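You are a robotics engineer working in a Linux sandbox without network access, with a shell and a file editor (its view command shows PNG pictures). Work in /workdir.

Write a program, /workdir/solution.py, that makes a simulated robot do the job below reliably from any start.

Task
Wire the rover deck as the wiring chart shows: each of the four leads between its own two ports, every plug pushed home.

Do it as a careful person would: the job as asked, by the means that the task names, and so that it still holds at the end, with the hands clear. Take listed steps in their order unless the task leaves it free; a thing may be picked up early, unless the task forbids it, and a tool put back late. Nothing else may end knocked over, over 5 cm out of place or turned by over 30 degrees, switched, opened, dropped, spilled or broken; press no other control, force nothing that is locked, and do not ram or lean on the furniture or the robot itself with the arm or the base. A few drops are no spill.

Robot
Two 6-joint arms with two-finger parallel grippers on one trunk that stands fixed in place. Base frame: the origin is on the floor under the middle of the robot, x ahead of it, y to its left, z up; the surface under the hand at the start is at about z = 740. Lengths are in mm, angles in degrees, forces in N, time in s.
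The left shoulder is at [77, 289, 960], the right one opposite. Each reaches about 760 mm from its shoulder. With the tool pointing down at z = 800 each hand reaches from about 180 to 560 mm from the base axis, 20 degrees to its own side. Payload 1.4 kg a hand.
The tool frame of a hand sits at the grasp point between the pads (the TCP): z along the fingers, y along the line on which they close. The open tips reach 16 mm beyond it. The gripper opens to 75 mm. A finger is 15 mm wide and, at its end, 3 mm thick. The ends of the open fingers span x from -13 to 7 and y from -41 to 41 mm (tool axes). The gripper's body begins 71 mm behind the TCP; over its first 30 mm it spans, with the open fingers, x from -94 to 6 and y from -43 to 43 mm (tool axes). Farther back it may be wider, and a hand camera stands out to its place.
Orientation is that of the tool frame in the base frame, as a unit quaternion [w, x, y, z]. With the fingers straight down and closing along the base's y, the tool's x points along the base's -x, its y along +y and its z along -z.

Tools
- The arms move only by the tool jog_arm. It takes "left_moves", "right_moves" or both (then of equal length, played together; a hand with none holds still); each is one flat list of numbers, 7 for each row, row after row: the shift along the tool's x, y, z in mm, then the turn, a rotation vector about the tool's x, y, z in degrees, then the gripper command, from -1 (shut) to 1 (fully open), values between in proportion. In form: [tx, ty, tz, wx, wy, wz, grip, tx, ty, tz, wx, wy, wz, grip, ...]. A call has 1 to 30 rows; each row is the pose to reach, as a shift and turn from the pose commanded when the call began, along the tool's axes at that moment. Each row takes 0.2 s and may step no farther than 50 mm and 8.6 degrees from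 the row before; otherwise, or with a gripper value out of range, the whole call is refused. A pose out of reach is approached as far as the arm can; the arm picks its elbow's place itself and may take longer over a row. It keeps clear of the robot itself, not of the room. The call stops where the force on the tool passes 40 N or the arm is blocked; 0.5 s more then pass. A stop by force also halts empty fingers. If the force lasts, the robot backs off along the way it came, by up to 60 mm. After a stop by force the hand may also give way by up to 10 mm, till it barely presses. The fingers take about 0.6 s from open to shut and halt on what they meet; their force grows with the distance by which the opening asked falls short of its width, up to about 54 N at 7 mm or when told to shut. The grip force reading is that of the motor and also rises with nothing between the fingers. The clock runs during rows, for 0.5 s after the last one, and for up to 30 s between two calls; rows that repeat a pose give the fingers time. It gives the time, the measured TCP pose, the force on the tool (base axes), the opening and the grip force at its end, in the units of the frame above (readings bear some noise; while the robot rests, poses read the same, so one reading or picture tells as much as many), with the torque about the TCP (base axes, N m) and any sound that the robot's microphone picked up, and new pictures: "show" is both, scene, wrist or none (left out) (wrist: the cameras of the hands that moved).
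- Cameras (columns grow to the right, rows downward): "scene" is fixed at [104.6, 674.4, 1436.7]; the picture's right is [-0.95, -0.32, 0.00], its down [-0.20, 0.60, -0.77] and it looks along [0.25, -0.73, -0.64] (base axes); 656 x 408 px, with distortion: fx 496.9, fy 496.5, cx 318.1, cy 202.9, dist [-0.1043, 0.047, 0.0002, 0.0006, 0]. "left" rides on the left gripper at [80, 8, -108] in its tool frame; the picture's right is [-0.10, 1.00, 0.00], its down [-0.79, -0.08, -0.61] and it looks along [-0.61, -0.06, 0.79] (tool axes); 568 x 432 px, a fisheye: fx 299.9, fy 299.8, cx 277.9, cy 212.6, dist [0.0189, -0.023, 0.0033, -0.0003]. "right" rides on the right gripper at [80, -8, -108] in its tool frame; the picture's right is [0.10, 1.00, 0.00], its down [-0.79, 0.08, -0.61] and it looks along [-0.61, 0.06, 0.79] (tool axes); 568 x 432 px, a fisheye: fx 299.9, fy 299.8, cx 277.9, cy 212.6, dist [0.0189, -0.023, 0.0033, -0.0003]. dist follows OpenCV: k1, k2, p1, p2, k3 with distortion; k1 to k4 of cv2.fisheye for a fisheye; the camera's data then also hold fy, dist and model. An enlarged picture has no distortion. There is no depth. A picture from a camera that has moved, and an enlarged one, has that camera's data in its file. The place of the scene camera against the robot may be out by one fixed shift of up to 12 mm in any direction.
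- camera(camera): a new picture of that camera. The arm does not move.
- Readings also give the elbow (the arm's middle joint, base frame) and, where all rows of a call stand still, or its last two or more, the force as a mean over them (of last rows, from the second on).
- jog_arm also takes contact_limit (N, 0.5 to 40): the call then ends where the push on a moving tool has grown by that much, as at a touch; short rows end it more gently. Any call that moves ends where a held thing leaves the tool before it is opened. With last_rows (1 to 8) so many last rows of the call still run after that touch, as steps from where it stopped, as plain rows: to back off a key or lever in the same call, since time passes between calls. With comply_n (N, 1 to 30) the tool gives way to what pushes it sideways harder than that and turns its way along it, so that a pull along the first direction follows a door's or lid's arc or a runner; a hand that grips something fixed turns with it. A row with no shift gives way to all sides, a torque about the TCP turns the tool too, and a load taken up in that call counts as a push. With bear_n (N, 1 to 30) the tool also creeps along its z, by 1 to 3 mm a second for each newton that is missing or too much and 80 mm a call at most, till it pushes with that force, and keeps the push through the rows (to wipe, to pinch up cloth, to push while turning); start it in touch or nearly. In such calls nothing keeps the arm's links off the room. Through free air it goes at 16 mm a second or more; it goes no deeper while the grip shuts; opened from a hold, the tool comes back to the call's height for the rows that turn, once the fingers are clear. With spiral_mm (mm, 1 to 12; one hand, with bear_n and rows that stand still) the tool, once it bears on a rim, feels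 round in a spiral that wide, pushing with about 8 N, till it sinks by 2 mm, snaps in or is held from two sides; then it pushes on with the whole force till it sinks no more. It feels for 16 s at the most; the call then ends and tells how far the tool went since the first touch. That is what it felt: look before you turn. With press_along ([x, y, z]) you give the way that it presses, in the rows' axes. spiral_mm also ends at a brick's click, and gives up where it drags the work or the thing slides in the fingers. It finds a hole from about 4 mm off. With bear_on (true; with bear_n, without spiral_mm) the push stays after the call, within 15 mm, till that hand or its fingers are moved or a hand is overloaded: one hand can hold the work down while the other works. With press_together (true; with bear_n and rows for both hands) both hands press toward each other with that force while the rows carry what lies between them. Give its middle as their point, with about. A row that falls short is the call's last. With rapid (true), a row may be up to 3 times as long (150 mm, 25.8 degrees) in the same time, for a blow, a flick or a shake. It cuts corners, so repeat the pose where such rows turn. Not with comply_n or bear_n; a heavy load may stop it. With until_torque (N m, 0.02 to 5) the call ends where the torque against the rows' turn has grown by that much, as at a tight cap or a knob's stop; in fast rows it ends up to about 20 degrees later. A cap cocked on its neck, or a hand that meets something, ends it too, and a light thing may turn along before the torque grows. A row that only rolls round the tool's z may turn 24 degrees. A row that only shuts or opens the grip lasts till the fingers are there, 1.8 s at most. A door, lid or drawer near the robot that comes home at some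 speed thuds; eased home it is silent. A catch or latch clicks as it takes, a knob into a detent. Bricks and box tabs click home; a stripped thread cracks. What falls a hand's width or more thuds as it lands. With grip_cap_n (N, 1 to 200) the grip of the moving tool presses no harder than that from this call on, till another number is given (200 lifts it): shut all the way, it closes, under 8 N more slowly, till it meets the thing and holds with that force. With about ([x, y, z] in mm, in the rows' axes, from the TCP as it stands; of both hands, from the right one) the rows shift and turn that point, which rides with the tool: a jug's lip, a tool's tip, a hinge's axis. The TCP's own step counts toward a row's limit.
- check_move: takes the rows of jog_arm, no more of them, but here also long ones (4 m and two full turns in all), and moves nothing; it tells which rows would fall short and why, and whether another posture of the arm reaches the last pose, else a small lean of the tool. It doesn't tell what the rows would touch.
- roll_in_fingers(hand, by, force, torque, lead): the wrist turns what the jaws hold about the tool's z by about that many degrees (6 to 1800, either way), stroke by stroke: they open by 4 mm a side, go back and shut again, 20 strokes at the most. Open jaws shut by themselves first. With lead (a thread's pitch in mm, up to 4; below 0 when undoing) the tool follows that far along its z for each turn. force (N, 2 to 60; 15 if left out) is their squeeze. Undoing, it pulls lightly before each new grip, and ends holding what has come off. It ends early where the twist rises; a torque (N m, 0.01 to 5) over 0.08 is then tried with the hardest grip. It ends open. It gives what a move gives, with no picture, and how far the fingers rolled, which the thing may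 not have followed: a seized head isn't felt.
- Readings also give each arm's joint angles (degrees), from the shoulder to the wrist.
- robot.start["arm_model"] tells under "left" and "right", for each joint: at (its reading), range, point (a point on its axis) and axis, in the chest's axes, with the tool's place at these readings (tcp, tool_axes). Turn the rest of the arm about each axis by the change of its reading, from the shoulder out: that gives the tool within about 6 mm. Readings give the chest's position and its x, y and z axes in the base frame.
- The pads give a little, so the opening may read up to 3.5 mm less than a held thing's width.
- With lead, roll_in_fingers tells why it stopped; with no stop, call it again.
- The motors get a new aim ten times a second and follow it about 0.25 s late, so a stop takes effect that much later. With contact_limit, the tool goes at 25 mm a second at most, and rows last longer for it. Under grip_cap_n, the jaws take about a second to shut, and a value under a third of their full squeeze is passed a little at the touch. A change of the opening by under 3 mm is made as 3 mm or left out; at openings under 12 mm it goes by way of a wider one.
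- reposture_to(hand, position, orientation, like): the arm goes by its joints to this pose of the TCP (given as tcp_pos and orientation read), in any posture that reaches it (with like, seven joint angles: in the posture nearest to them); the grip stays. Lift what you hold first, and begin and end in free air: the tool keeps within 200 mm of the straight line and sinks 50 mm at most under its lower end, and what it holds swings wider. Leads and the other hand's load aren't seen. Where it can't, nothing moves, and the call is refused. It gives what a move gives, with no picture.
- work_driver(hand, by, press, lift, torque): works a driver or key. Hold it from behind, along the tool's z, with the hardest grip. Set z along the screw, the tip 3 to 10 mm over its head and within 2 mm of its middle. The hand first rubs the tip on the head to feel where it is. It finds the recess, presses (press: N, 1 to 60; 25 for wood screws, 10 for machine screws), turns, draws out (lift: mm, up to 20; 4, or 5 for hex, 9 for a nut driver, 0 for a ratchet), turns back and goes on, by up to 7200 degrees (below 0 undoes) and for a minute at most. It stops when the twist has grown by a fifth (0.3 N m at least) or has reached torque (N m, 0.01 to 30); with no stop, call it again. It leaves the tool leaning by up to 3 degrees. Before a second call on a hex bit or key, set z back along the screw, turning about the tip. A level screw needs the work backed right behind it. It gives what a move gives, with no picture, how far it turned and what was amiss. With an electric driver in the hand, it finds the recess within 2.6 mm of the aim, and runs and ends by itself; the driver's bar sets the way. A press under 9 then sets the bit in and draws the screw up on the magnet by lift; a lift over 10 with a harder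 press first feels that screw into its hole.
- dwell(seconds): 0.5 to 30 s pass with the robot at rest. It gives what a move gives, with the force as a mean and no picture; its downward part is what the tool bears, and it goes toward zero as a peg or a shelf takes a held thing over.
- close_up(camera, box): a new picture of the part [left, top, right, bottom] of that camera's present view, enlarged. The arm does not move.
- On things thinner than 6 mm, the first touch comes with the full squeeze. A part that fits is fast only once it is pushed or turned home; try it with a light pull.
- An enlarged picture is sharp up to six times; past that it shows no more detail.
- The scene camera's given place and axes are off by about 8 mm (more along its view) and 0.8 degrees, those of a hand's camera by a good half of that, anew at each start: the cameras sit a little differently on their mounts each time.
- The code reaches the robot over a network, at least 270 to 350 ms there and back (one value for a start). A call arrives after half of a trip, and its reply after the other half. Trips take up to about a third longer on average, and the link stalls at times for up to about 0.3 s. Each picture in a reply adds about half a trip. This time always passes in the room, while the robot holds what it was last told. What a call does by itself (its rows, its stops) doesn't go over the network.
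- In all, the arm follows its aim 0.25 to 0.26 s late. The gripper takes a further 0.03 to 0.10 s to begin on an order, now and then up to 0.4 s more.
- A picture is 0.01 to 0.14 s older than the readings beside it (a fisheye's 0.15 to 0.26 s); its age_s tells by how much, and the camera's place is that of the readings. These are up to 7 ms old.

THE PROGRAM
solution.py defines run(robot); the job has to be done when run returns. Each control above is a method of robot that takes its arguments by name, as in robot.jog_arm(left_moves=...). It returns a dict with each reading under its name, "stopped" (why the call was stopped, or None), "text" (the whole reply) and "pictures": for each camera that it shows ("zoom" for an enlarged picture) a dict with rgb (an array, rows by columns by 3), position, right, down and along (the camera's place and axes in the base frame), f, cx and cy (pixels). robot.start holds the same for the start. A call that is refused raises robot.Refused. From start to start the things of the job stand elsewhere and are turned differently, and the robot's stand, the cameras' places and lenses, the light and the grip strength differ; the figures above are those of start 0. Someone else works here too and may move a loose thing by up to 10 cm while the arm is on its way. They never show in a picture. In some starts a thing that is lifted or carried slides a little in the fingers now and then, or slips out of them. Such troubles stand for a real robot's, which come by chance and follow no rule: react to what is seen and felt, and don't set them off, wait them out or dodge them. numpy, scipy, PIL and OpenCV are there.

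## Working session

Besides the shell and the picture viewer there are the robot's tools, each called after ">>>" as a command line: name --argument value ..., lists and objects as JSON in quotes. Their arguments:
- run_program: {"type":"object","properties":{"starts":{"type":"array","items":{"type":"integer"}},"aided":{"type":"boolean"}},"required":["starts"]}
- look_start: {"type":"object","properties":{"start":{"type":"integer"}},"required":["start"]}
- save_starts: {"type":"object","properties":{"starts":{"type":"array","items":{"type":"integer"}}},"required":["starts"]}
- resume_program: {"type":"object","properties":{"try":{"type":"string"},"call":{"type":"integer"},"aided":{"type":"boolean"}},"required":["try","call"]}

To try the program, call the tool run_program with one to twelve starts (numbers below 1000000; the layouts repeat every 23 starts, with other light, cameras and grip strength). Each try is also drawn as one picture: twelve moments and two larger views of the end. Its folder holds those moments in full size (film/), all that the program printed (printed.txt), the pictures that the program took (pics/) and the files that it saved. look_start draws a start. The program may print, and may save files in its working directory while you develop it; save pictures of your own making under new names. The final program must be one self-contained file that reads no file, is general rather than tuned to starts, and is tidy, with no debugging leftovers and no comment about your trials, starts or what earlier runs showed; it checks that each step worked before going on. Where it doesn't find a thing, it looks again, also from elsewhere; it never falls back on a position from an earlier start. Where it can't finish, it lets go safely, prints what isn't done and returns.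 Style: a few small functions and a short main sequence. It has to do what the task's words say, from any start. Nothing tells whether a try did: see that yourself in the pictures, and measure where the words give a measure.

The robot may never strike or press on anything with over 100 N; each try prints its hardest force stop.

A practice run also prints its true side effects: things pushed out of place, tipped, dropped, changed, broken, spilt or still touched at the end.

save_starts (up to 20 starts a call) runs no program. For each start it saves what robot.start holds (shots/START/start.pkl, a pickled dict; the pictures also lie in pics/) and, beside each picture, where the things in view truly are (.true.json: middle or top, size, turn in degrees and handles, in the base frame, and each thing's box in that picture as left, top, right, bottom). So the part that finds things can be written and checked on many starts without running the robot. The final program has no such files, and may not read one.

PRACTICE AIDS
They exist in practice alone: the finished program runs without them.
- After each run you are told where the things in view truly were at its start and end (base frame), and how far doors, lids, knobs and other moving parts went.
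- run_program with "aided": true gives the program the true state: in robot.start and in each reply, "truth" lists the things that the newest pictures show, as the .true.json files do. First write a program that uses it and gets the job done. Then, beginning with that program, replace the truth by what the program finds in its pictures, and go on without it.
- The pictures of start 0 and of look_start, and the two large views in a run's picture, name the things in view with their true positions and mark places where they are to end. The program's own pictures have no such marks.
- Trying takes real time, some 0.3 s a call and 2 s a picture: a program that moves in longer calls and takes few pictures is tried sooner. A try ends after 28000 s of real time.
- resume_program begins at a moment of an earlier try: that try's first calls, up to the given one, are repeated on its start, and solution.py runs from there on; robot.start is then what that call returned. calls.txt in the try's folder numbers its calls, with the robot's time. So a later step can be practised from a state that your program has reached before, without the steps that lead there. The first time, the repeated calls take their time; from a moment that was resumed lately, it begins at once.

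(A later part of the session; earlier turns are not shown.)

>>> run_program --starts '[117,118,119,121,123,127,129,130,132,133,135,120]'

```text
start 117: the program ran to its end; ended at 695 s after 330 calls; force stops 0; side effects: none; picture: runs/041_start117/film.png
truly, at the start (base frame, mm): red deck lead middle [265.0, 289.0, 743.0]; red plug middle [258.0, 177.0, 746.0], turned -172.0 degrees; red plug middle [303.0, 184.0, 746.0], turned -172.0 degrees; blue deck lead middle [459.0, 196.0, 743.0]; blue plug middle [382.0, 115.0, 746.0], turned 149.0 degrees; blue plug middle [421.0, 91.0, 746.0], turned 148.0 degrees; green deck lead middle [426.0, -199.0, 743.0]; green plug middle [369.0, -101.0, 746.0], turned 19.0 degrees; green plug middle [412.0, -86.0, 746.0], turned 19.0 degrees; yellow deck lead middle [281.0, -132.0, 743.0]; yellow plug middle [279.0, -9.0, 747.0], turned -10.0 degrees; yellow plug middle [324.0, -17.0, 747.0], turned -10.0 degrees
truly, at the end (base frame, mm): red deck lead middle [365.0, 231.0, 759.0]; red plug middle [466.0, 150.0, 776.0], turned -89.0 degrees; red plug middle [466.0, 312.0, 776.0], turned -89.0 degrees; blue deck lead middle [437.0, 176.0, 754.0]; blue plug middle [466.0, 70.0, 776.0], turned -90.0 degrees; blue plug middle [466.0, 225.0, 776.0], turned -90.0 degrees; green deck lead middle [364.0, -50.0, 758.0]; green plug middle [468.0, 30.0, 776.0], turned -90.0 degrees; green plug middle [468.0, -122.0, 776.0], turned -90.0 degrees; yellow deck lead middle [358.0, -111.0, 758.0]; yellow plug middle [468.0, -10.0, 776.0], turned -90.0 degrees; yellow plug middle [468.0, -210.0, 776.0], turned -90.0 degrees; gps receiver middle [410.0, 570.0, 748.0], turned -90.0 degrees; teal mailer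 right inner wall middle [374.0, 667.0, 741.0], turned to 0.0 degrees (shut 90.0, open 0.0); teal mailer right wall top middle [374.0, 699.0, 741.0], turned to 0.0 degrees (shut 90.0, open 0.0)
truly, parts that move: teal mailer right inner wall turns from 90 (shut) to 0 (open) degrees: 0 at the start, 0 to 0 on the way, 0 at the end; teal mailer right wall top turns from 90 (shut) to 0 (open) degrees: 0 at the start, 0 to 0 on the way, 0 at the end; teal mailer right outer wall turns from 90 (shut) to 0 (open) degrees: -0 at the start, -0 to -0 on the way, -0 at the end; teal mailer right front ear turns from 90 (shut) to 0 (open) degrees: -0 at the start, -0 to -0 on the way, -0 at the end

start 118: the program ran to its end; ended at 721 s after 332 calls; force stops 0; side effects: none; picture: runs/041_start118/film.png
truly, at the start (base frame, mm): red deck lead middle [305.0, 217.0, 743.0]; red plug middle [254.0, 118.0, 746.0], turned 165.0 degrees; red plug middle [298.0, 106.0, 746.0], turned 165.0 degrees; blue deck lead middle [399.0, 209.0, 743.0]; blue plug middle [367.0, 102.0, 746.0], turned 175.0 degrees; blue plug middle [413.0, 98.0, 746.0], turned 175.0 degrees; green deck lead middle [456.0, -168.0, 743.0]; green plug middle [403.0, -67.0, 746.0], turned 16.0 degrees; green plug middle [447.0, -55.0, 746.0], turned 16.0 degrees; yellow deck lead middle [247.0, -140.0, 743.0]; yellow plug middle [282.0, -22.0, 747.0], turned -28.0 degrees; yellow plug middle [323.0, -44.0, 747.0], turned -28.0 degrees; gps receiver middle [410.0, 570.0, 748.0], turned -90.0 degrees
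truly, at the end (base frame, mm): red deck lead middle [365.0, 231.0, 759.0]; red plug middle [466.0, 150.0, 776.0], turned -90.0 degrees; red plug middle [466.0, 312.0, 776.0], turned -90.0 degrees; blue deck lead middle [364.0, 147.0, 758.0]; blue plug middle [466.0, 70.0, 776.0], turned -90.0 degrees; blue plug middle [466.0, 225.0, 776.0], turned -90.0 degrees; green deck lead middle [364.0, -47.0, 758.0]; green plug middle [468.0, 30.0, 776.0], turned -90.0 degrees; green plug middle [468.0, -122.0, 776.0], turned -90.0 degrees; yellow deck lead middle [358.0, -110.0, 758.0]; yellow plug middle [468.0, -10.0, 776.0], turned -90.0 degrees; yellow plug middle [468.0, -210.0, 776.0], turned -90.0 degrees; gps receiver middle [410.0, 570.0, 748.0], turned -90.0 degrees; teal mailer right inner wall middle [374.0, 667.0, 741.0], turned to 0.0 degrees (shut 90.0, open 0.0); teal mailer right wall top middle [374.0, 699.0, 741.0], turned to 0.0 degrees (shut 90.0, open 0.0)
truly, parts that move: teal mailer right inner wall turns from 90 (shut) to 0 (open) degrees: 0 at the start, 0 to 0 on the way, 0 at the end; teal mailer right wall top turns from 90 (shut) to 0 (open) degrees: 0 at the start, 0 to 0 on the way, 0 at the end

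start 119: the program ran to its end; ended at 686 s after 330 calls; force stops 0; side effects: none; picture: runs/041_start119/film.png
truly, at the start (base frame, mm): red deck lead middle [322.0, 87.0, 743.0]; red plug middle [282.0, -17.0, 746.0], turned 171.0 degrees; red plug middle [327.0, -24.0, 746.0], turned 171.0 degrees; blue deck lead middle [369.0, 180.0, 743.0]; blue plug middle [385.0, 69.0, 746.0], turned -162.0 degrees; blue plug middle [428.0, 85.0, 746.0], turned -160.0 degrees; green deck lead middle [456.0, -276.0, 743.0]; green plug middle [382.0, -189.0, 746.0], turned 28.0 degrees; green plug middle [423.0, -167.0, 746.0], turned 28.0 degrees; yellow deck lead middle [316.0, -301.0, 743.0]; yellow plug middle [259.0, -192.0, 747.0], turned 17.0 degrees; yellow plug middle [303.0, -179.0, 747.0], turned 17.0 degrees
truly, at the end (base frame, mm): red deck lead middle [365.0, 131.0, 759.0]; red plug middle [466.0, 50.0, 776.0], turned -90.0 degrees; red plug middle [466.0, 212.0, 776.0], turned -90.0 degrees; blue deck lead middle [364.0, 50.0, 758.0]; blue plug middle [466.0, -30.0, 776.0], turned -91.0 degrees; blue plug middle [466.0, 125.0, 776.0], turned -89.0 degrees; green deck lead middle [364.0, -148.0, 758.0]; green plug middle [468.0, -70.0, 776.0], turned -90.0 degrees; green plug middle [468.0, -222.0, 776.0], turned -90.0 degrees; yellow deck lead middle [358.0, -209.0, 758.0]; yellow plug middle [468.0, -110.0, 776.0], turned -91.0 degrees; yellow plug middle [468.0, -310.0, 776.0], turned -91.0 degrees; gps receiver middle [410.0, 470.0, 748.0], turned -90.0 degrees; teal mailer right inner wall middle [374.0, 567.0, 741.0], turned to 0.0 degrees (shut 90.0, open 0.0); teal mailer right wall top middle [374.0, 599.0,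 741.0], turned to 0.0 degrees (shut 90.0, open 0.0); teal mailer right front ear middle [291.0, 641.0, 741.0], turned to -0.0 degrees (shut 90.0, open 0.0)
truly, parts that move: teal mailer right inner wall turns from 90 (shut) to 0 (open) degrees: 0 at the start, 0 to 0 on the way, 0 at the end; teal mailer right wall top turns from 90 (shut) to 0 (open) degrees: 0 at the start, 0 to 0 on the way, 0 at the end; teal mailer right front ear turns from 90 (shut) to 0 (open) degrees: -0 at the start, -0 to -0 on the way, -0 at the end; teal mailer right outer wall turns from 90 (shut) to 0 (open) degrees: -0 at the start, -0 to -0 on the way, -0 at the end

start 121: the program ran to its end; ended at 764 s after 353 calls; force stops 0; side effects: none; picture: runs/041_start121/film.png
truly, at the start (base frame, mm): red deck lead middle [325.0, 300.0, 743.0]; red plug middle [281.0, 198.0, 746.0], turned 169.0 degrees; red plug middle [326.0, 188.0, 746.0], turned 169.0 degrees; blue deck lead middle [469.0, 258.0, 743.0]; blue plug middle [393.0, 176.0, 746.0], turned 149.0 degrees; blue plug middle [433.0, 152.0, 746.0], turned 149.0 degrees; green deck lead middle [472.0, -22.0, 743.0]; green plug middle [395.0, 62.0, 746.0], turned 31.0 degrees; green plug middle [434.0, 85.0, 746.0], turned 31.0 degrees; yellow deck lead middle [312.0, -60.0, 743.0]; yellow plug middle [280.0, 59.0, 747.0], turned 4.0 degrees; yellow plug middle [326.0, 62.0, 747.0], turned 4.0 degrees
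truly, at the end (base frame, mm): red deck lead middle [365.0, 282.0, 759.0]; red plug middle [466.0, 200.0, 776.0], turned -90.0 degrees; red plug middle [466.0, 362.0, 776.0], turned -90.0 degrees; blue deck lead middle [438.0, 226.0, 753.0]; blue plug middle [466.0, 120.0, 776.0], turned -90.0 degrees; blue plug middle [466.0, 275.0, 776.0], turned -90.0 degrees; green deck lead middle [440.0, -20.0, 752.0]; green plug middle [468.0, 80.0, 775.0], turned -90.0 degrees; green plug middle [468.0, -72.0, 776.0], turned -90.0 degrees; yellow deck lead middle [358.0, -60.0, 757.0]; yellow plug middle [468.0, 40.0, 776.0], turned -90.0 degrees; yellow plug middle [468.0, -160.0, 776.0], turned -91.0 degrees; gps receiver middle [410.0, 620.0, 748.0], turned -90.0 degrees; teal mailer right inner wall middle [373.0, 717.0, 741.0], turned to 0.0 degrees (shut 90.0, open 0.0)
truly, parts that move: teal mailer right inner wall turns from 90 (shut) to 0 (open) degrees: 0 at the start, 0 to 0 on the way, 0 at the end; teal mailer right wall top turns from 90 (shut) to 0 (open) degrees: 0 at the start, 0 to 0 on the way, 0 at the end

start 123: the program ran to its end; ended at 740 s after 355 calls; force stops 0; side effects: none; picture: runs/041_start123/film.png
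truly, at the start (base frame, mm): red deck lead middle [273.0, 211.0, 743.0]; red plug middle [278.0, 99.0, 746.0], turned -166.0 degrees; red plug middle [322.0, 111.0, 746.0], turned -166.0 degrees; blue deck lead middle [437.0, 126.0, 743.0]; blue plug middle [367.0, 39.0, 746.0], turned 153.0 degrees; blue plug middle [408.0, 19.0, 746.0], turned 153.0 degrees; green deck lead middle [438.0, -325.0, 743.0]; green plug middle [391.0, -221.0, 746.0], turned 13.0 degrees; green plug middle [436.0, -211.0, 746.0], turned 13.0 degrees; yellow deck lead middle [348.0, -153.0, 743.0]; yellow plug middle [293.0, -51.0, 747.0], turned 30.0 degrees; yellow plug middle [333.0, -28.0, 747.0], turned 30.0 degrees
truly, at the end (base frame, mm): red deck lead middle [365.0, 131.0, 759.0]; red plug middle [466.0, 50.0, 776.0], turned -90.0 degrees; red plug middle [466.0, 212.0, 776.0], turned -90.0 degrees; blue deck lead middle [364.0, 47.0, 758.0]; blue plug middle [466.0, -30.0, 776.0], turned -90.0 degrees; blue plug middle [466.0, 125.0, 776.0], turned -89.0 degrees; green deck lead middle [365.0, -150.0, 757.0]; green plug middle [468.0, -70.0, 776.0], turned -90.0 degrees; green plug middle [468.0, -222.0, 776.0], turned -90.0 degrees; yellow deck lead middle [359.0, -202.0, 758.0]; yellow plug middle [468.0, -110.0, 776.0], turned -90.0 degrees; yellow plug middle [468.0, -310.0, 776.0], turned -91.0 degrees; gps receiver middle [410.0, 470.0, 748.0], turned -90.0 degrees; teal mailer right inner wall middle [374.0, 567.0, 741.0], turned to 0.0 degrees (shut 90.0, open 0.0); teal mailer right wall top middle [374.0, 599.0, 741.0], turned to 0.0 degrees (shut 90.0, open 0.0); teal mailer right front ear middle [291.0, 641.0, 741.0], turned to -0.0 degrees (shut 90.0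, open 0.0)
truly, parts that move: teal mailer right inner wall turns from 90 (shut) to 0 (open) degrees: 0 at the start, 0 to 0 on the way, 0 at the end; teal mailer right wall top turns from 90 (shut) to 0 (open) degrees: 0 at the start, 0 to 0 on the way, 0 at the end; teal mailer right front ear turns from 90 (shut) to 0 (open) degrees: -0 at the start, -0 to -0 on the way, -0 at the end; teal mailer right outer wall turns from 90 (shut) to 0 (open) degrees: -0 at the start, -0 to -0 on the way, -0 at the end
Trying again: the green plug sits badly in the fingers

start 127: the program ran to its end; ended at 778 s after 363 calls; force stops 1, the hardest at 40 N; side effects: none; picture: runs/041_start127/film.png
truly, at the start (base frame, mm): red deck lead middle [252.0, 186.0, 743.0]; red plug middle [282.0, 79.0, 746.0], turned -153.0 degrees; red plug middle [323.0, 99.0, 746.0], turned -153.0 degrees; blue deck lead middle [421.0, 227.0, 743.0]; blue plug middle [413.0, 116.0, 746.0], turned -172.0 degrees; blue plug middle [459.0, 123.0, 746.0], turned -172.0 degrees; green deck lead middle [399.0, -298.0, 743.0]; green plug middle [403.0, -184.0, 746.0], turned -14.0 degrees; green plug middle [447.0, -194.0, 746.0], turned -14.0 degrees; yellow deck lead middle [315.0, -236.0, 743.0]; yellow plug middle [275.0, -119.0, 747.0], turned 8.0 degrees; yellow plug middle [321.0, -113.0, 747.0], turned 8.0 degrees; gps receiver middle [410.0, 470.0, 748.0], turned -90.0 degrees
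truly, at the end (base frame, mm): red deck lead middle [365.0, 131.0, 760.0]; red plug middle [466.0, 50.0, 776.0], turned -90.0 degrees; red plug middle [466.0, 212.0, 776.0], turned -90.0 degrees; blue deck lead middle [364.0, 47.0, 758.0]; blue plug middle [466.0, -30.0, 776.0], turned -90.0 degrees; blue plug middle [466.0, 125.0, 776.0], turned -89.0 degrees; green deck lead middle [364.0, -148.0, 758.0]; green plug middle [468.0, -70.0, 776.0], turned -90.0 degrees; green plug middle [468.0, -222.0, 776.0], turned -90.0 degrees; yellow deck lead middle [358.0, -210.0, 758.0]; yellow plug middle [468.0, -110.0, 776.0], turned -90.0 degrees; yellow plug middle [468.0, -310.0, 776.0], turned -91.0 degrees; gps receiver middle [410.0, 470.0, 748.0], turned -90.0 degrees; teal mailer right inner wall middle [374.0, 567.0, 741.0], turned to 0.0 degrees (shut 90.0, open 0.0); teal mailer right wall top middle [374.0, 599.0, 741.0], turned to 0.0 degrees (shut 90.0, open 0.0); teal mailer right front ear middle [291.0, 641.0, 741.0], turned to -0.0 degrees (shut 90.0, open 0.0)
truly, parts that move: teal mailer right inner wall turns from 90 (shut) to 0 (open) degrees: 0 at the start, 0 to 0 on the way, 0 at the end; teal mailer right wall top turns from 90 (shut) to 0 (open) degrees: 0 at the start, 0 to 0 on the way, 0 at the end; teal mailer right front ear turns from 90 (shut) to 0 (open) degrees: -0 at the start, -0 to -0 on the way, -0 at the end; teal mailer right outer wall turns from 90 (shut) to 0 (open) degrees: -0 at the start, -0 to -0 on the way, -0 at the end
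Trying again: the left arm halted: stopped in row 1 (left hand): the force on the tool passed its limit at 40 N (the readings are from after the stop); the commanded pose is now the measured one

start 129: the program ran to its end; ended at 715 s after 328 calls; force stops 0; side effects: none; picture: runs/041_start129/film.png
truly, at the start (base frame, mm): red deck lead middle [362.0, 31.0, 743.0]; red plug middle [373.0, -80.0, 746.0], turned -163.0 degrees; red plug middle [417.0, -66.0, 746.0], turned -163.0 degrees; blue deck lead middle [430.0, 130.0, 743.0]; blue plug middle [413.0, 19.0, 746.0], turned -177.0 degrees; blue plug middle [459.0, 22.0, 746.0], turned -177.0 degrees; green deck lead middle [440.0, -276.0, 743.0]; green plug middle [449.0, -162.0, 746.0], turned -16.0 degrees; green plug middle [493.0, -175.0, 746.0], turned -16.0 degrees; yellow deck lead middle [336.0, -328.0, 743.0]; yellow plug middle [310.0, -208.0, 747.0], turned 1.0 degrees; yellow plug middle [356.0, -206.0, 747.0], turned 1.0 degrees
truly, at the end (base frame, mm): red deck lead middle [415.0, 74.0, 759.0]; red plug middle [516.0, 0.0, 776.0], turned -90.0 degrees; red plug middle [516.0, 162.0, 776.0], turned -89.0 degrees; blue deck lead middle [427.0, 23.0, 760.0]; blue plug middle [516.0, -80.0, 776.0], turned -91.0 degrees; blue plug middle [516.0, 75.0, 776.0], turned -90.0 degrees; green deck lead middle [413.0, -195.0, 758.0]; green plug middle [518.0, -120.0, 776.0], turned -90.0 degrees; green plug middle [518.0, -272.0, 776.0], turned -90.0 degrees; yellow deck lead middle [408.0, -260.0, 758.0]; yellow plug middle [518.0, -160.0, 776.0], turned -90.0 degrees; yellow plug middle [518.0, -360.0, 776.0], turned -91.0 degrees; gps receiver middle [460.0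, 420.0, 748.0], turned -90.0 degrees; teal mailer right inner wall middle [424.0, 517.0, 741.0], turned to 0.0 degrees (shut 90.0, open 0.0); teal mailer right wall top middle [424.0, 549.0, 741.0], turned to 0.0 degrees (shut 90.0, open 0.0); teal mailer right front ear middle [341.0, 591.0, 741.0], turned to -0.0 degrees (shut 90.0, open 0.0)
truly, parts that move: teal mailer right inner wall turns from 90 (shut) to 0 (open) degrees: 0 at the start, 0 to 0 on the way, 0 at the end; teal mailer right wall top turns from 90 (shut) to 0 (open) degrees: 0 at the start, 0 to 0 on the way, 0 at the end; teal mailer right front ear turns from 90 (shut) to 0 (open) degrees: -0 at the start, -0 to -0 on the way, -0 at the end; teal mailer right outer wall turns from 90 (shut) to 0 (open) degrees: -0 at the start, -0 to -0 on the way, -0 at the end; teal mailer right back ear turns from 90 (shut) to 0 (open) degrees: 0 at the start, 0 to 0 on the way, 0 at the end

start 130: the program ran to its end; ended at 764 s after 356 calls; force stops 0; side effects: none; picture: runs/041_start130/film.png
truly, at the start (base frame, mm): red deck lead middle [438.0, 107.0, 743.0]; red plug middle [414.0, 14.0, 746.0], turned 154.0 degrees; red plug middle [456.0, -6.0, 746.0], turned 154.0 degrees; blue deck lead middle [498.0, 201.0, 743.0]; blue plug middle [458.0, 97.0, 746.0], turned 171.0 degrees; blue plug middle [503.0, 90.0, 746.0], turned 171.0 degrees; green deck lead middle [480.0, -203.0, 743.0]; green plug middle [421.0, -105.0, 746.0], turned 19.0 degrees; green plug middle [465.0, -90.0, 746.0], turned 19.0 degrees; yellow deck lead middle [374.0, -172.0, 743.0]; yellow plug middle [315.0, -64.0, 747.0], turned 18.0 degrees; yellow plug middle [359.0, -50.0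, 747.0], turned 18.0 degrees
truly, at the end (base frame, mm): red deck lead middle [424.0, 157.0, 759.0]; red plug middle [516.0, 100.0, 776.0], turned -90.0 degrees; red plug middle [516.0, 262.0, 776.0], turned -89.0 degrees; blue deck lead middle [420.0, 117.0, 760.0]; blue plug middle [516.0, 21.0, 776.0], turned -92.0 degrees; blue plug middle [516.0, 175.0, 776.0], turned -90.0 degrees; green deck lead middle [414.0, -98.0, 758.0]; green plug middle [518.0, -20.0, 776.0], turned -90.0 degrees; green plug middle [518.0, -172.0, 776.0], turned -90.0 degrees; yellow deck lead middle [408.0, -160.0, 758.0]; yellow plug middle [518.0, -60.0, 776.0], turned -90.0 degrees; yellow plug middle [518.0, -260.0, 776.0], turned -91.0 degrees; gps receiver middle [460.0, 520.0, 748.0], turned -90.0 degrees; teal mailer right inner wall middle [423.0, 617.0, 741.0], turned to 0.0 degrees (shut 90.0, open 0.0); teal mailer right wall top middle [423.0, 649.0, 741.0], turned to 0.0 degrees (shut 90.0, open 0.0); teal mailer right front ear middle [341.0, 691.0, 741.0], turned to -0.0 degrees (shut 90.0, open 0.0)
truly, parts that move: teal mailer right inner wall turns from 90 (shut) to 0 (open) degrees: 0 at the start, 0 to 0 on the way, 0 at the end; teal mailer right wall top turns from 90 (shut) to 0 (open) degrees: 0 at the start, 0 to 0 on the way, 0 at the end; teal mailer right front ear turns from 90 (shut) to 0 (open) degrees: -0 at the start, -0 to -0 on the way, -0 at the end

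start 132: the program ran to its end; ended at 729 s after 339 calls; force stops 0; side effects: none; picture: runs/041_start132/film.png
truly, at the start (base frame, mm): red deck lead middle [301.0, 285.0, 743.0]; red plug middle [341.0, 181.0, 746.0], turned -147.0 degrees; red plug middle [380.0, 206.0, 746.0], turned -147.0 degrees; blue deck lead middle [494.0, 205.0, 743.0]; blue plug middle [435.0, 110.0, 746.0], turned 160.0 degrees; blue plug middle [478.0, 94.0, 746.0], turned 160.0 degrees; green deck lead middle [440.0, -99.0, 743.0]; green plug middle [443.0, 15.0, 746.0], turned -13.0 degrees; green plug middle [488.0, 4.0, 746.0], turned -13.0 degrees; yellow deck lead middle [306.0, -251.0, 743.0]; yellow plug middle [316.0, -128.0, 747.0], turned -15.0 degrees; yellow plug middle [360.0, -141.0, 747.0], turned -15.0 degrees
truly, at the end (base frame, mm): red deck lead middle [415.0, 180.0, 759.0]; red plug middle [516.0, 100.0, 776.0], turned -89.0 degrees; red plug middle [516.0, 262.0, 776.0], turned -90.0 degrees; blue deck lead middle [414.0, 96.0, 758.0]; blue plug middle [516.0, 20.0, 776.0], turned -89.0 degrees; blue plug middle [516.0, 175.0, 776.0], turned -89.0 degrees; green deck lead middle [414.0, -96.0, 759.0]; green plug middle [518.0, -20.0, 776.0], turned -90.0 degrees; green plug middle [518.0, -172.0, 776.0], turned -90.0 degrees; yellow deck lead middle [408.0, -160.0, 758.0]; yellow plug middle [518.0, -60.0, 776.0], turned -90.0 degrees; yellow plug middle [518.0, -260.0, 776.0], turned -91.0 degrees; gps receiver middle [460.0, 520.0, 748.0], turned -90.0 degrees; teal mailer right inner wall middle [424.0, 617.0, 741.0], turned to 0.0 degrees (shut 90.0, open 0.0); teal mailer right wall top middle [424.0, 649.0, 741.0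], turned to 0.0 degrees (shut 90.0, open 0.0); teal mailer right front ear middle [341.0, 691.0, 741.0], turned to -0.0 degrees (shut 90.0, open 0.0)
truly, parts that move: teal mailer right inner wall turns from 90 (shut) to 0 (open) degrees: 0 at the start, 0 to 0 on the way, 0 at the end; teal mailer right wall top turns from 90 (shut) to 0 (open) degrees: 0 at the start, 0 to 0 on the way, 0 at the end; teal mailer right front ear turns from 90 (shut) to 0 (open) degrees: -0 at the start, -0 to -0 on the way, -0 at the end

start 133: the program ran to its end; ended at 761 s after 352 calls; force stops 0; side effects: none; picture: runs/041_start133/film.png
truly, at the start (base frame, mm): red deck lead middle [312.0, 280.0, 743.0]; red plug middle [319.0, 169.0, 746.0], turned -165.0 degrees; red plug middle [363.0, 181.0, 746.0], turned -165.0 degrees; blue deck lead middle [493.0, 203.0, 743.0]; blue plug middle [417.0, 121.0, 746.0], turned 149.0 degrees; blue plug middle [457.0, 97.0, 746.0], turned 149.0 degrees; green deck lead middle [530.0, -104.0, 743.0]; green plug middle [458.0, -16.0, 746.0], turned 28.0 degrees; green plug middle [499.0, 5.0, 746.0], turned 28.0 degrees; yellow deck lead middle [267.0, -114.0, 740.0]; yellow plug middle [311.0, 1.0, 747.0], turned -32.0 degrees; yellow plug middle [350.0, -23.0, 747.0], turned -32.0 degrees
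truly, at the end (base frame, mm): red deck lead middle [415.0, 231.0, 759.0]; red plug middle [516.0, 150.0, 776.0], turned -90.0 degrees; red plug middle [516.0, 312.0, 776.0], turned -90.0 degrees; blue deck lead middle [414.0, 150.0, 760.0]; blue plug middle [516.0, 70.0, 776.0], turned -90.0 degrees; blue plug middle [516.0, 225.0, 776.0], turned -89.0 degrees; green deck lead middle [427.0, -45.0, 759.0]; green plug middle [518.0, -122.0, 776.0], turned -91.0 degrees; green plug middle [518.0, 30.0, 776.0], turned -90.0 degrees; yellow deck lead middle [408.0, -110.0, 758.0]; yellow plug middle [518.0, -10.0, 776.0], turned -90.0 degrees; yellow plug middle [518.0, -210.0, 776.0], turned -91.0 degrees; gps receiver middle [460.0, 570.0, 748.0], turned -90.0 degrees; teal mailer right inner wall middle [424.0, 667.0, 741.0], turned to 0.0 degrees (shut 90.0, open 0.0); teal mailer right wall top middle [424.0, 699.0, 741.0], turned to 0.0 degrees (shut 90.0, open 0.0)
truly, parts that move: teal mailer right inner wall turns from 90 (shut) to 0 (open) degrees: 0 at the start, 0 to 0 on the way, 0 at the end; teal mailer right wall top turns from 90 (shut) to 0 (open) degrees: 0 at the start, 0 to 0 on the way, 0 at the end

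start 135: the program ran to its end; ended at 695 s after 331 calls; force stops 0; side effects: none; picture: runs/041_start135/film.png
truly, at the start (base frame, mm): red deck lead middle [276.0, 28.0, 743.0]; red plug middle [283.0, -83.0, 746.0], turned -165.0 degrees; red plug middle [327.0, -71.0, 746.0], turned -165.0 degrees; blue deck lead middle [378.0, 45.0, 743.0]; blue plug middle [373.0, -66.0, 746.0], turned -171.0 degrees; blue plug middle [418.0, -59.0, 746.0], turned -171.0 degrees; green deck lead middle [396.0, -296.0, 743.0]; green plug middle [404.0, -182.0, 746.0], turned -16.0 degrees; green plug middle [448.0, -194.0, 746.0], turned -16.0 degrees; yellow deck lead middle [252.0, -290.0, 743.0]; yellow plug middle [271.0, -169.0, 747.0], turned -20.0 degrees; yellow plug middle [314.0, -184.0, 747.0], turned -20.0 degrees
truly, at the end (base frame, mm): red deck lead middle [365.0, 81.0, 759.0]; red plug middle [466.0, 0.0, 776.0], turned -90.0 degrees; red plug middle [466.0, 162.0, 776.0], turned -90.0 degrees; blue deck lead middle [364.0, -2.0, 758.0]; blue plug middle [466.0, -80.0, 776.0], turned -90.0 degrees; blue plug middle [466.0, 75.0, 776.0], turned -90.0 degrees; green deck lead middle [363.0, -196.0, 758.0]; green plug middle [468.0, -120.0, 776.0], turned -90.0 degrees; green plug middle [468.0, -272.0, 776.0], turned -90.0 degrees; yellow deck lead middle [358.0, -260.0, 758.0]; yellow plug middle [468.0, -160.0, 776.0], turned -90.0 degrees; yellow plug middle [468.0, -360.0, 776.0], turned -91.0 degrees; gps receiver middle [410.0, 420.0, 748.0], turned -90.0 degrees; teal mailer right inner wall middle [374.0, 517.0, 741.0], turned to 0.0 degrees (shut 90.0, open 0.0); teal mailer right wall top middle [374.0, 549.0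, 741.0], turned to 0.0 degrees (shut 90.0, open 0.0); teal mailer right front ear middle [291.0, 591.0, 741.0], turned to -0.0 degrees (shut 90.0, open 0.0)
truly, parts that move: teal mailer right inner wall turns from 90 (shut) to 0 (open) degrees: 0 at the start, 0 to 0 on the way, 0 at the end; teal mailer right wall top turns from 90 (shut) to 0 (open) degrees: 0 at the start, 0 to 0 on the way, 0 at the end; teal mailer right front ear turns from 90 (shut) to 0 (open) degrees: -0 at the start, -0 to -0 on the way, -0 at the end; teal mailer right outer wall turns from 90 (shut) to 0 (open) degrees: -0 at the start, -0 to -0 on the way, -0 at the end

start 120: the program ran to its end; ended at 849 s after 411 calls; force stops 0; side effects: none; picture: runs/041_start120/film.png
truly, at the start (base frame, mm): red deck lead middle [425.0, 377.0, 743.0]; red plug middle [400.0, 268.0, 746.0], turned 179.0 degrees; red plug middle [446.0, 267.0, 746.0], turned 179.0 degrees; blue deck lead middle [474.0, 252.0, 744.0]; blue plug middle [459.0, 144.0, 746.0], turned -179.0 degrees; blue plug middle [505.0, 145.0, 746.0], turned -179.0 degrees; green deck lead middle [393.0, -33.0, 743.0]; green plug middle [406.0, 78.0, 746.0], turned -18.0 degrees; green plug middle [449.0, 69.0, 746.0], turned -18.0 degrees; yellow deck lead middle [269.0, -55.0, 740.0]; yellow plug middle [312.0, 72.0, 747.0], turned -21.0 degrees; yellow plug middle [347.0, 24.0, 747.0], turned -25.0 degrees
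truly, at the end (base frame, mm): red deck lead middle [423.0, 257.0, 764.0]; red plug middle [516.0, 200.0, 776.0], turned -89.0 degrees; red plug middle [516.0, 362.0, 776.0], turned -88.0 degrees; blue deck lead middle [416.0, 210.0, 758.0]; blue plug middle [516.0, 121.0, 776.0], turned -92.0 degrees; blue plug middle [516.0, 275.0, 776.0], turned -90.0 degrees; green deck lead middle [413.0, 4.0, 759.0]; green plug middle [518.0, 80.0, 776.0], turned -89.0 degrees; green plug middle [518.0, -72.0, 776.0], turned -90.0 degrees; yellow deck lead middle [408.0, -59.0, 758.0]; yellow plug middle [518.0, 40.0, 775.0], turned -90.0 degrees; yellow plug middle [518.0, -160.0, 776.0], turned -91.0 degrees; gps receiver middle [460.0, 620.0, 748.0], turned -90.0 degrees
truly, parts that move: teal mailer right inner wall turns from 90 (shut) to 0 (open) degrees: 0 at the start, 0 to 0 on the way, 0 at the end; teal mailer right wall top turns from 90 (shut) to 0 (open) degrees: 0 at the start, 0 to 0 on the way, 0 at the end
```

```bash
cd /workdir && ls && cat build.sh && python3 jb.py 041_start127 | head -80
```

```text
S.npy
__pycache__
build.sh
cal0.py
cal1.py
cal2.py
cal3.py
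cal4.py
cat.py
cm.py
dev.py
dv.py
e1.py
e2.py
e3.py
e4.py
e5.py
e6.py
e7.py
e8.py
e9.py
ent.py
font.py
full.py
full_src.py
fv.py
jb.py
lg.sh
lib.py
main.py
mont.py
old_src_025
old_src_027
old_src_030
old_src_034
old_src_038
old_src_040
pics
pose0.pkl
pv.py
res.py
runs
shots
solution.py
src
start0
sub.py
t1.py
t10.py
t11.py
t12.py
t13.py
t14.py
t15.py
t2.py
t20.py
t21.py
t22.py
t23.py
t24.py
t25.py
t26.py
t27.py
t28.py
t29.py
t3.py
t30.py
t31.py
t32.py
t33.py
t34.py
t35.py
t4.py
t5.py
t6.py
t7.py
t8.py
t9.py
tr.py
v
x1.py
cat src/[a-y]_*.py > full_src.py
grep -v '# DEV$' full_src.py > main.py
if [ "$1" = final ]; then cp main.py solution.py; else cat full_src.py src/z_dev.py $1 > solution.py; fi
if [ -n "$2" ]; then echo "_STATE = '$(base64 -w0 $2)'" >> solution.py; fi
42 cp0 @51 r BATTE [-153 135 r0 h-63] l b21 o31 (0 147 0) w12.0 |-15.1SS =>-0.3(1.0)
74 cp1 @84 y SCANN [-162 -49 r0 h98] r b21 o34 (0 147 0) w15.1 |-20.1SS =>-0.0(1.0)
109 cp2 @119 b over [-19 157 r0 h-82] l b19 o28 (7 155 42) ->[-86 86 r0 h-75] !left arm halted: stopped in row 1 (left hand): t
128 cp3 =>none =>none !no hand gets at the blue plug @148 b USB B [-64 150 r0 h-82] l b21 o35 (0 147 0) w16.2 |-16.1 |-5.6SS =>0.2(1.0)
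173 cp4 =>none =>-0.1(1.0) @188 b CAMER [-21 126 r0 h17] l b21 o35 (0 142 0) w16.3 |-15.3 |-5.5SS =>-0.4(1.0)
211 cp5 @221 g DRIVE [-29 -130 r-8 h76] r b21 o30 (-4 147 -13) w11.2 |-21.0 |-5.0SS =>0.1(1.0)
245 cp6 @253 g SERIA [-61 -107 r1 h32] r b21 o30 (0 147 0) w11.0 |-21.4 |-6.4 |-5.4SS =>-0.1(1.0)
279 cp7 @287 y NET A [-208 -58 r0 h90] r b21 o34 (0 147 0) w15.4 |-19.8 |-5.9SS =>-0.5(1.0)
311 cp8 @321 r 12 V [-195 112 r0 h-83] l b21 o31 (0 147 0) w12.2 |-15.2SS =>0.5(1.0)
344 cp9 =>-0.0(1.0) =>0.0(1.0) =>-0.4(1.0) =>-0.1(1.0) =>-0.3(1.0) =>0.5(1.0) =>-0.5(1.0) =>-0.5(1.0)
```

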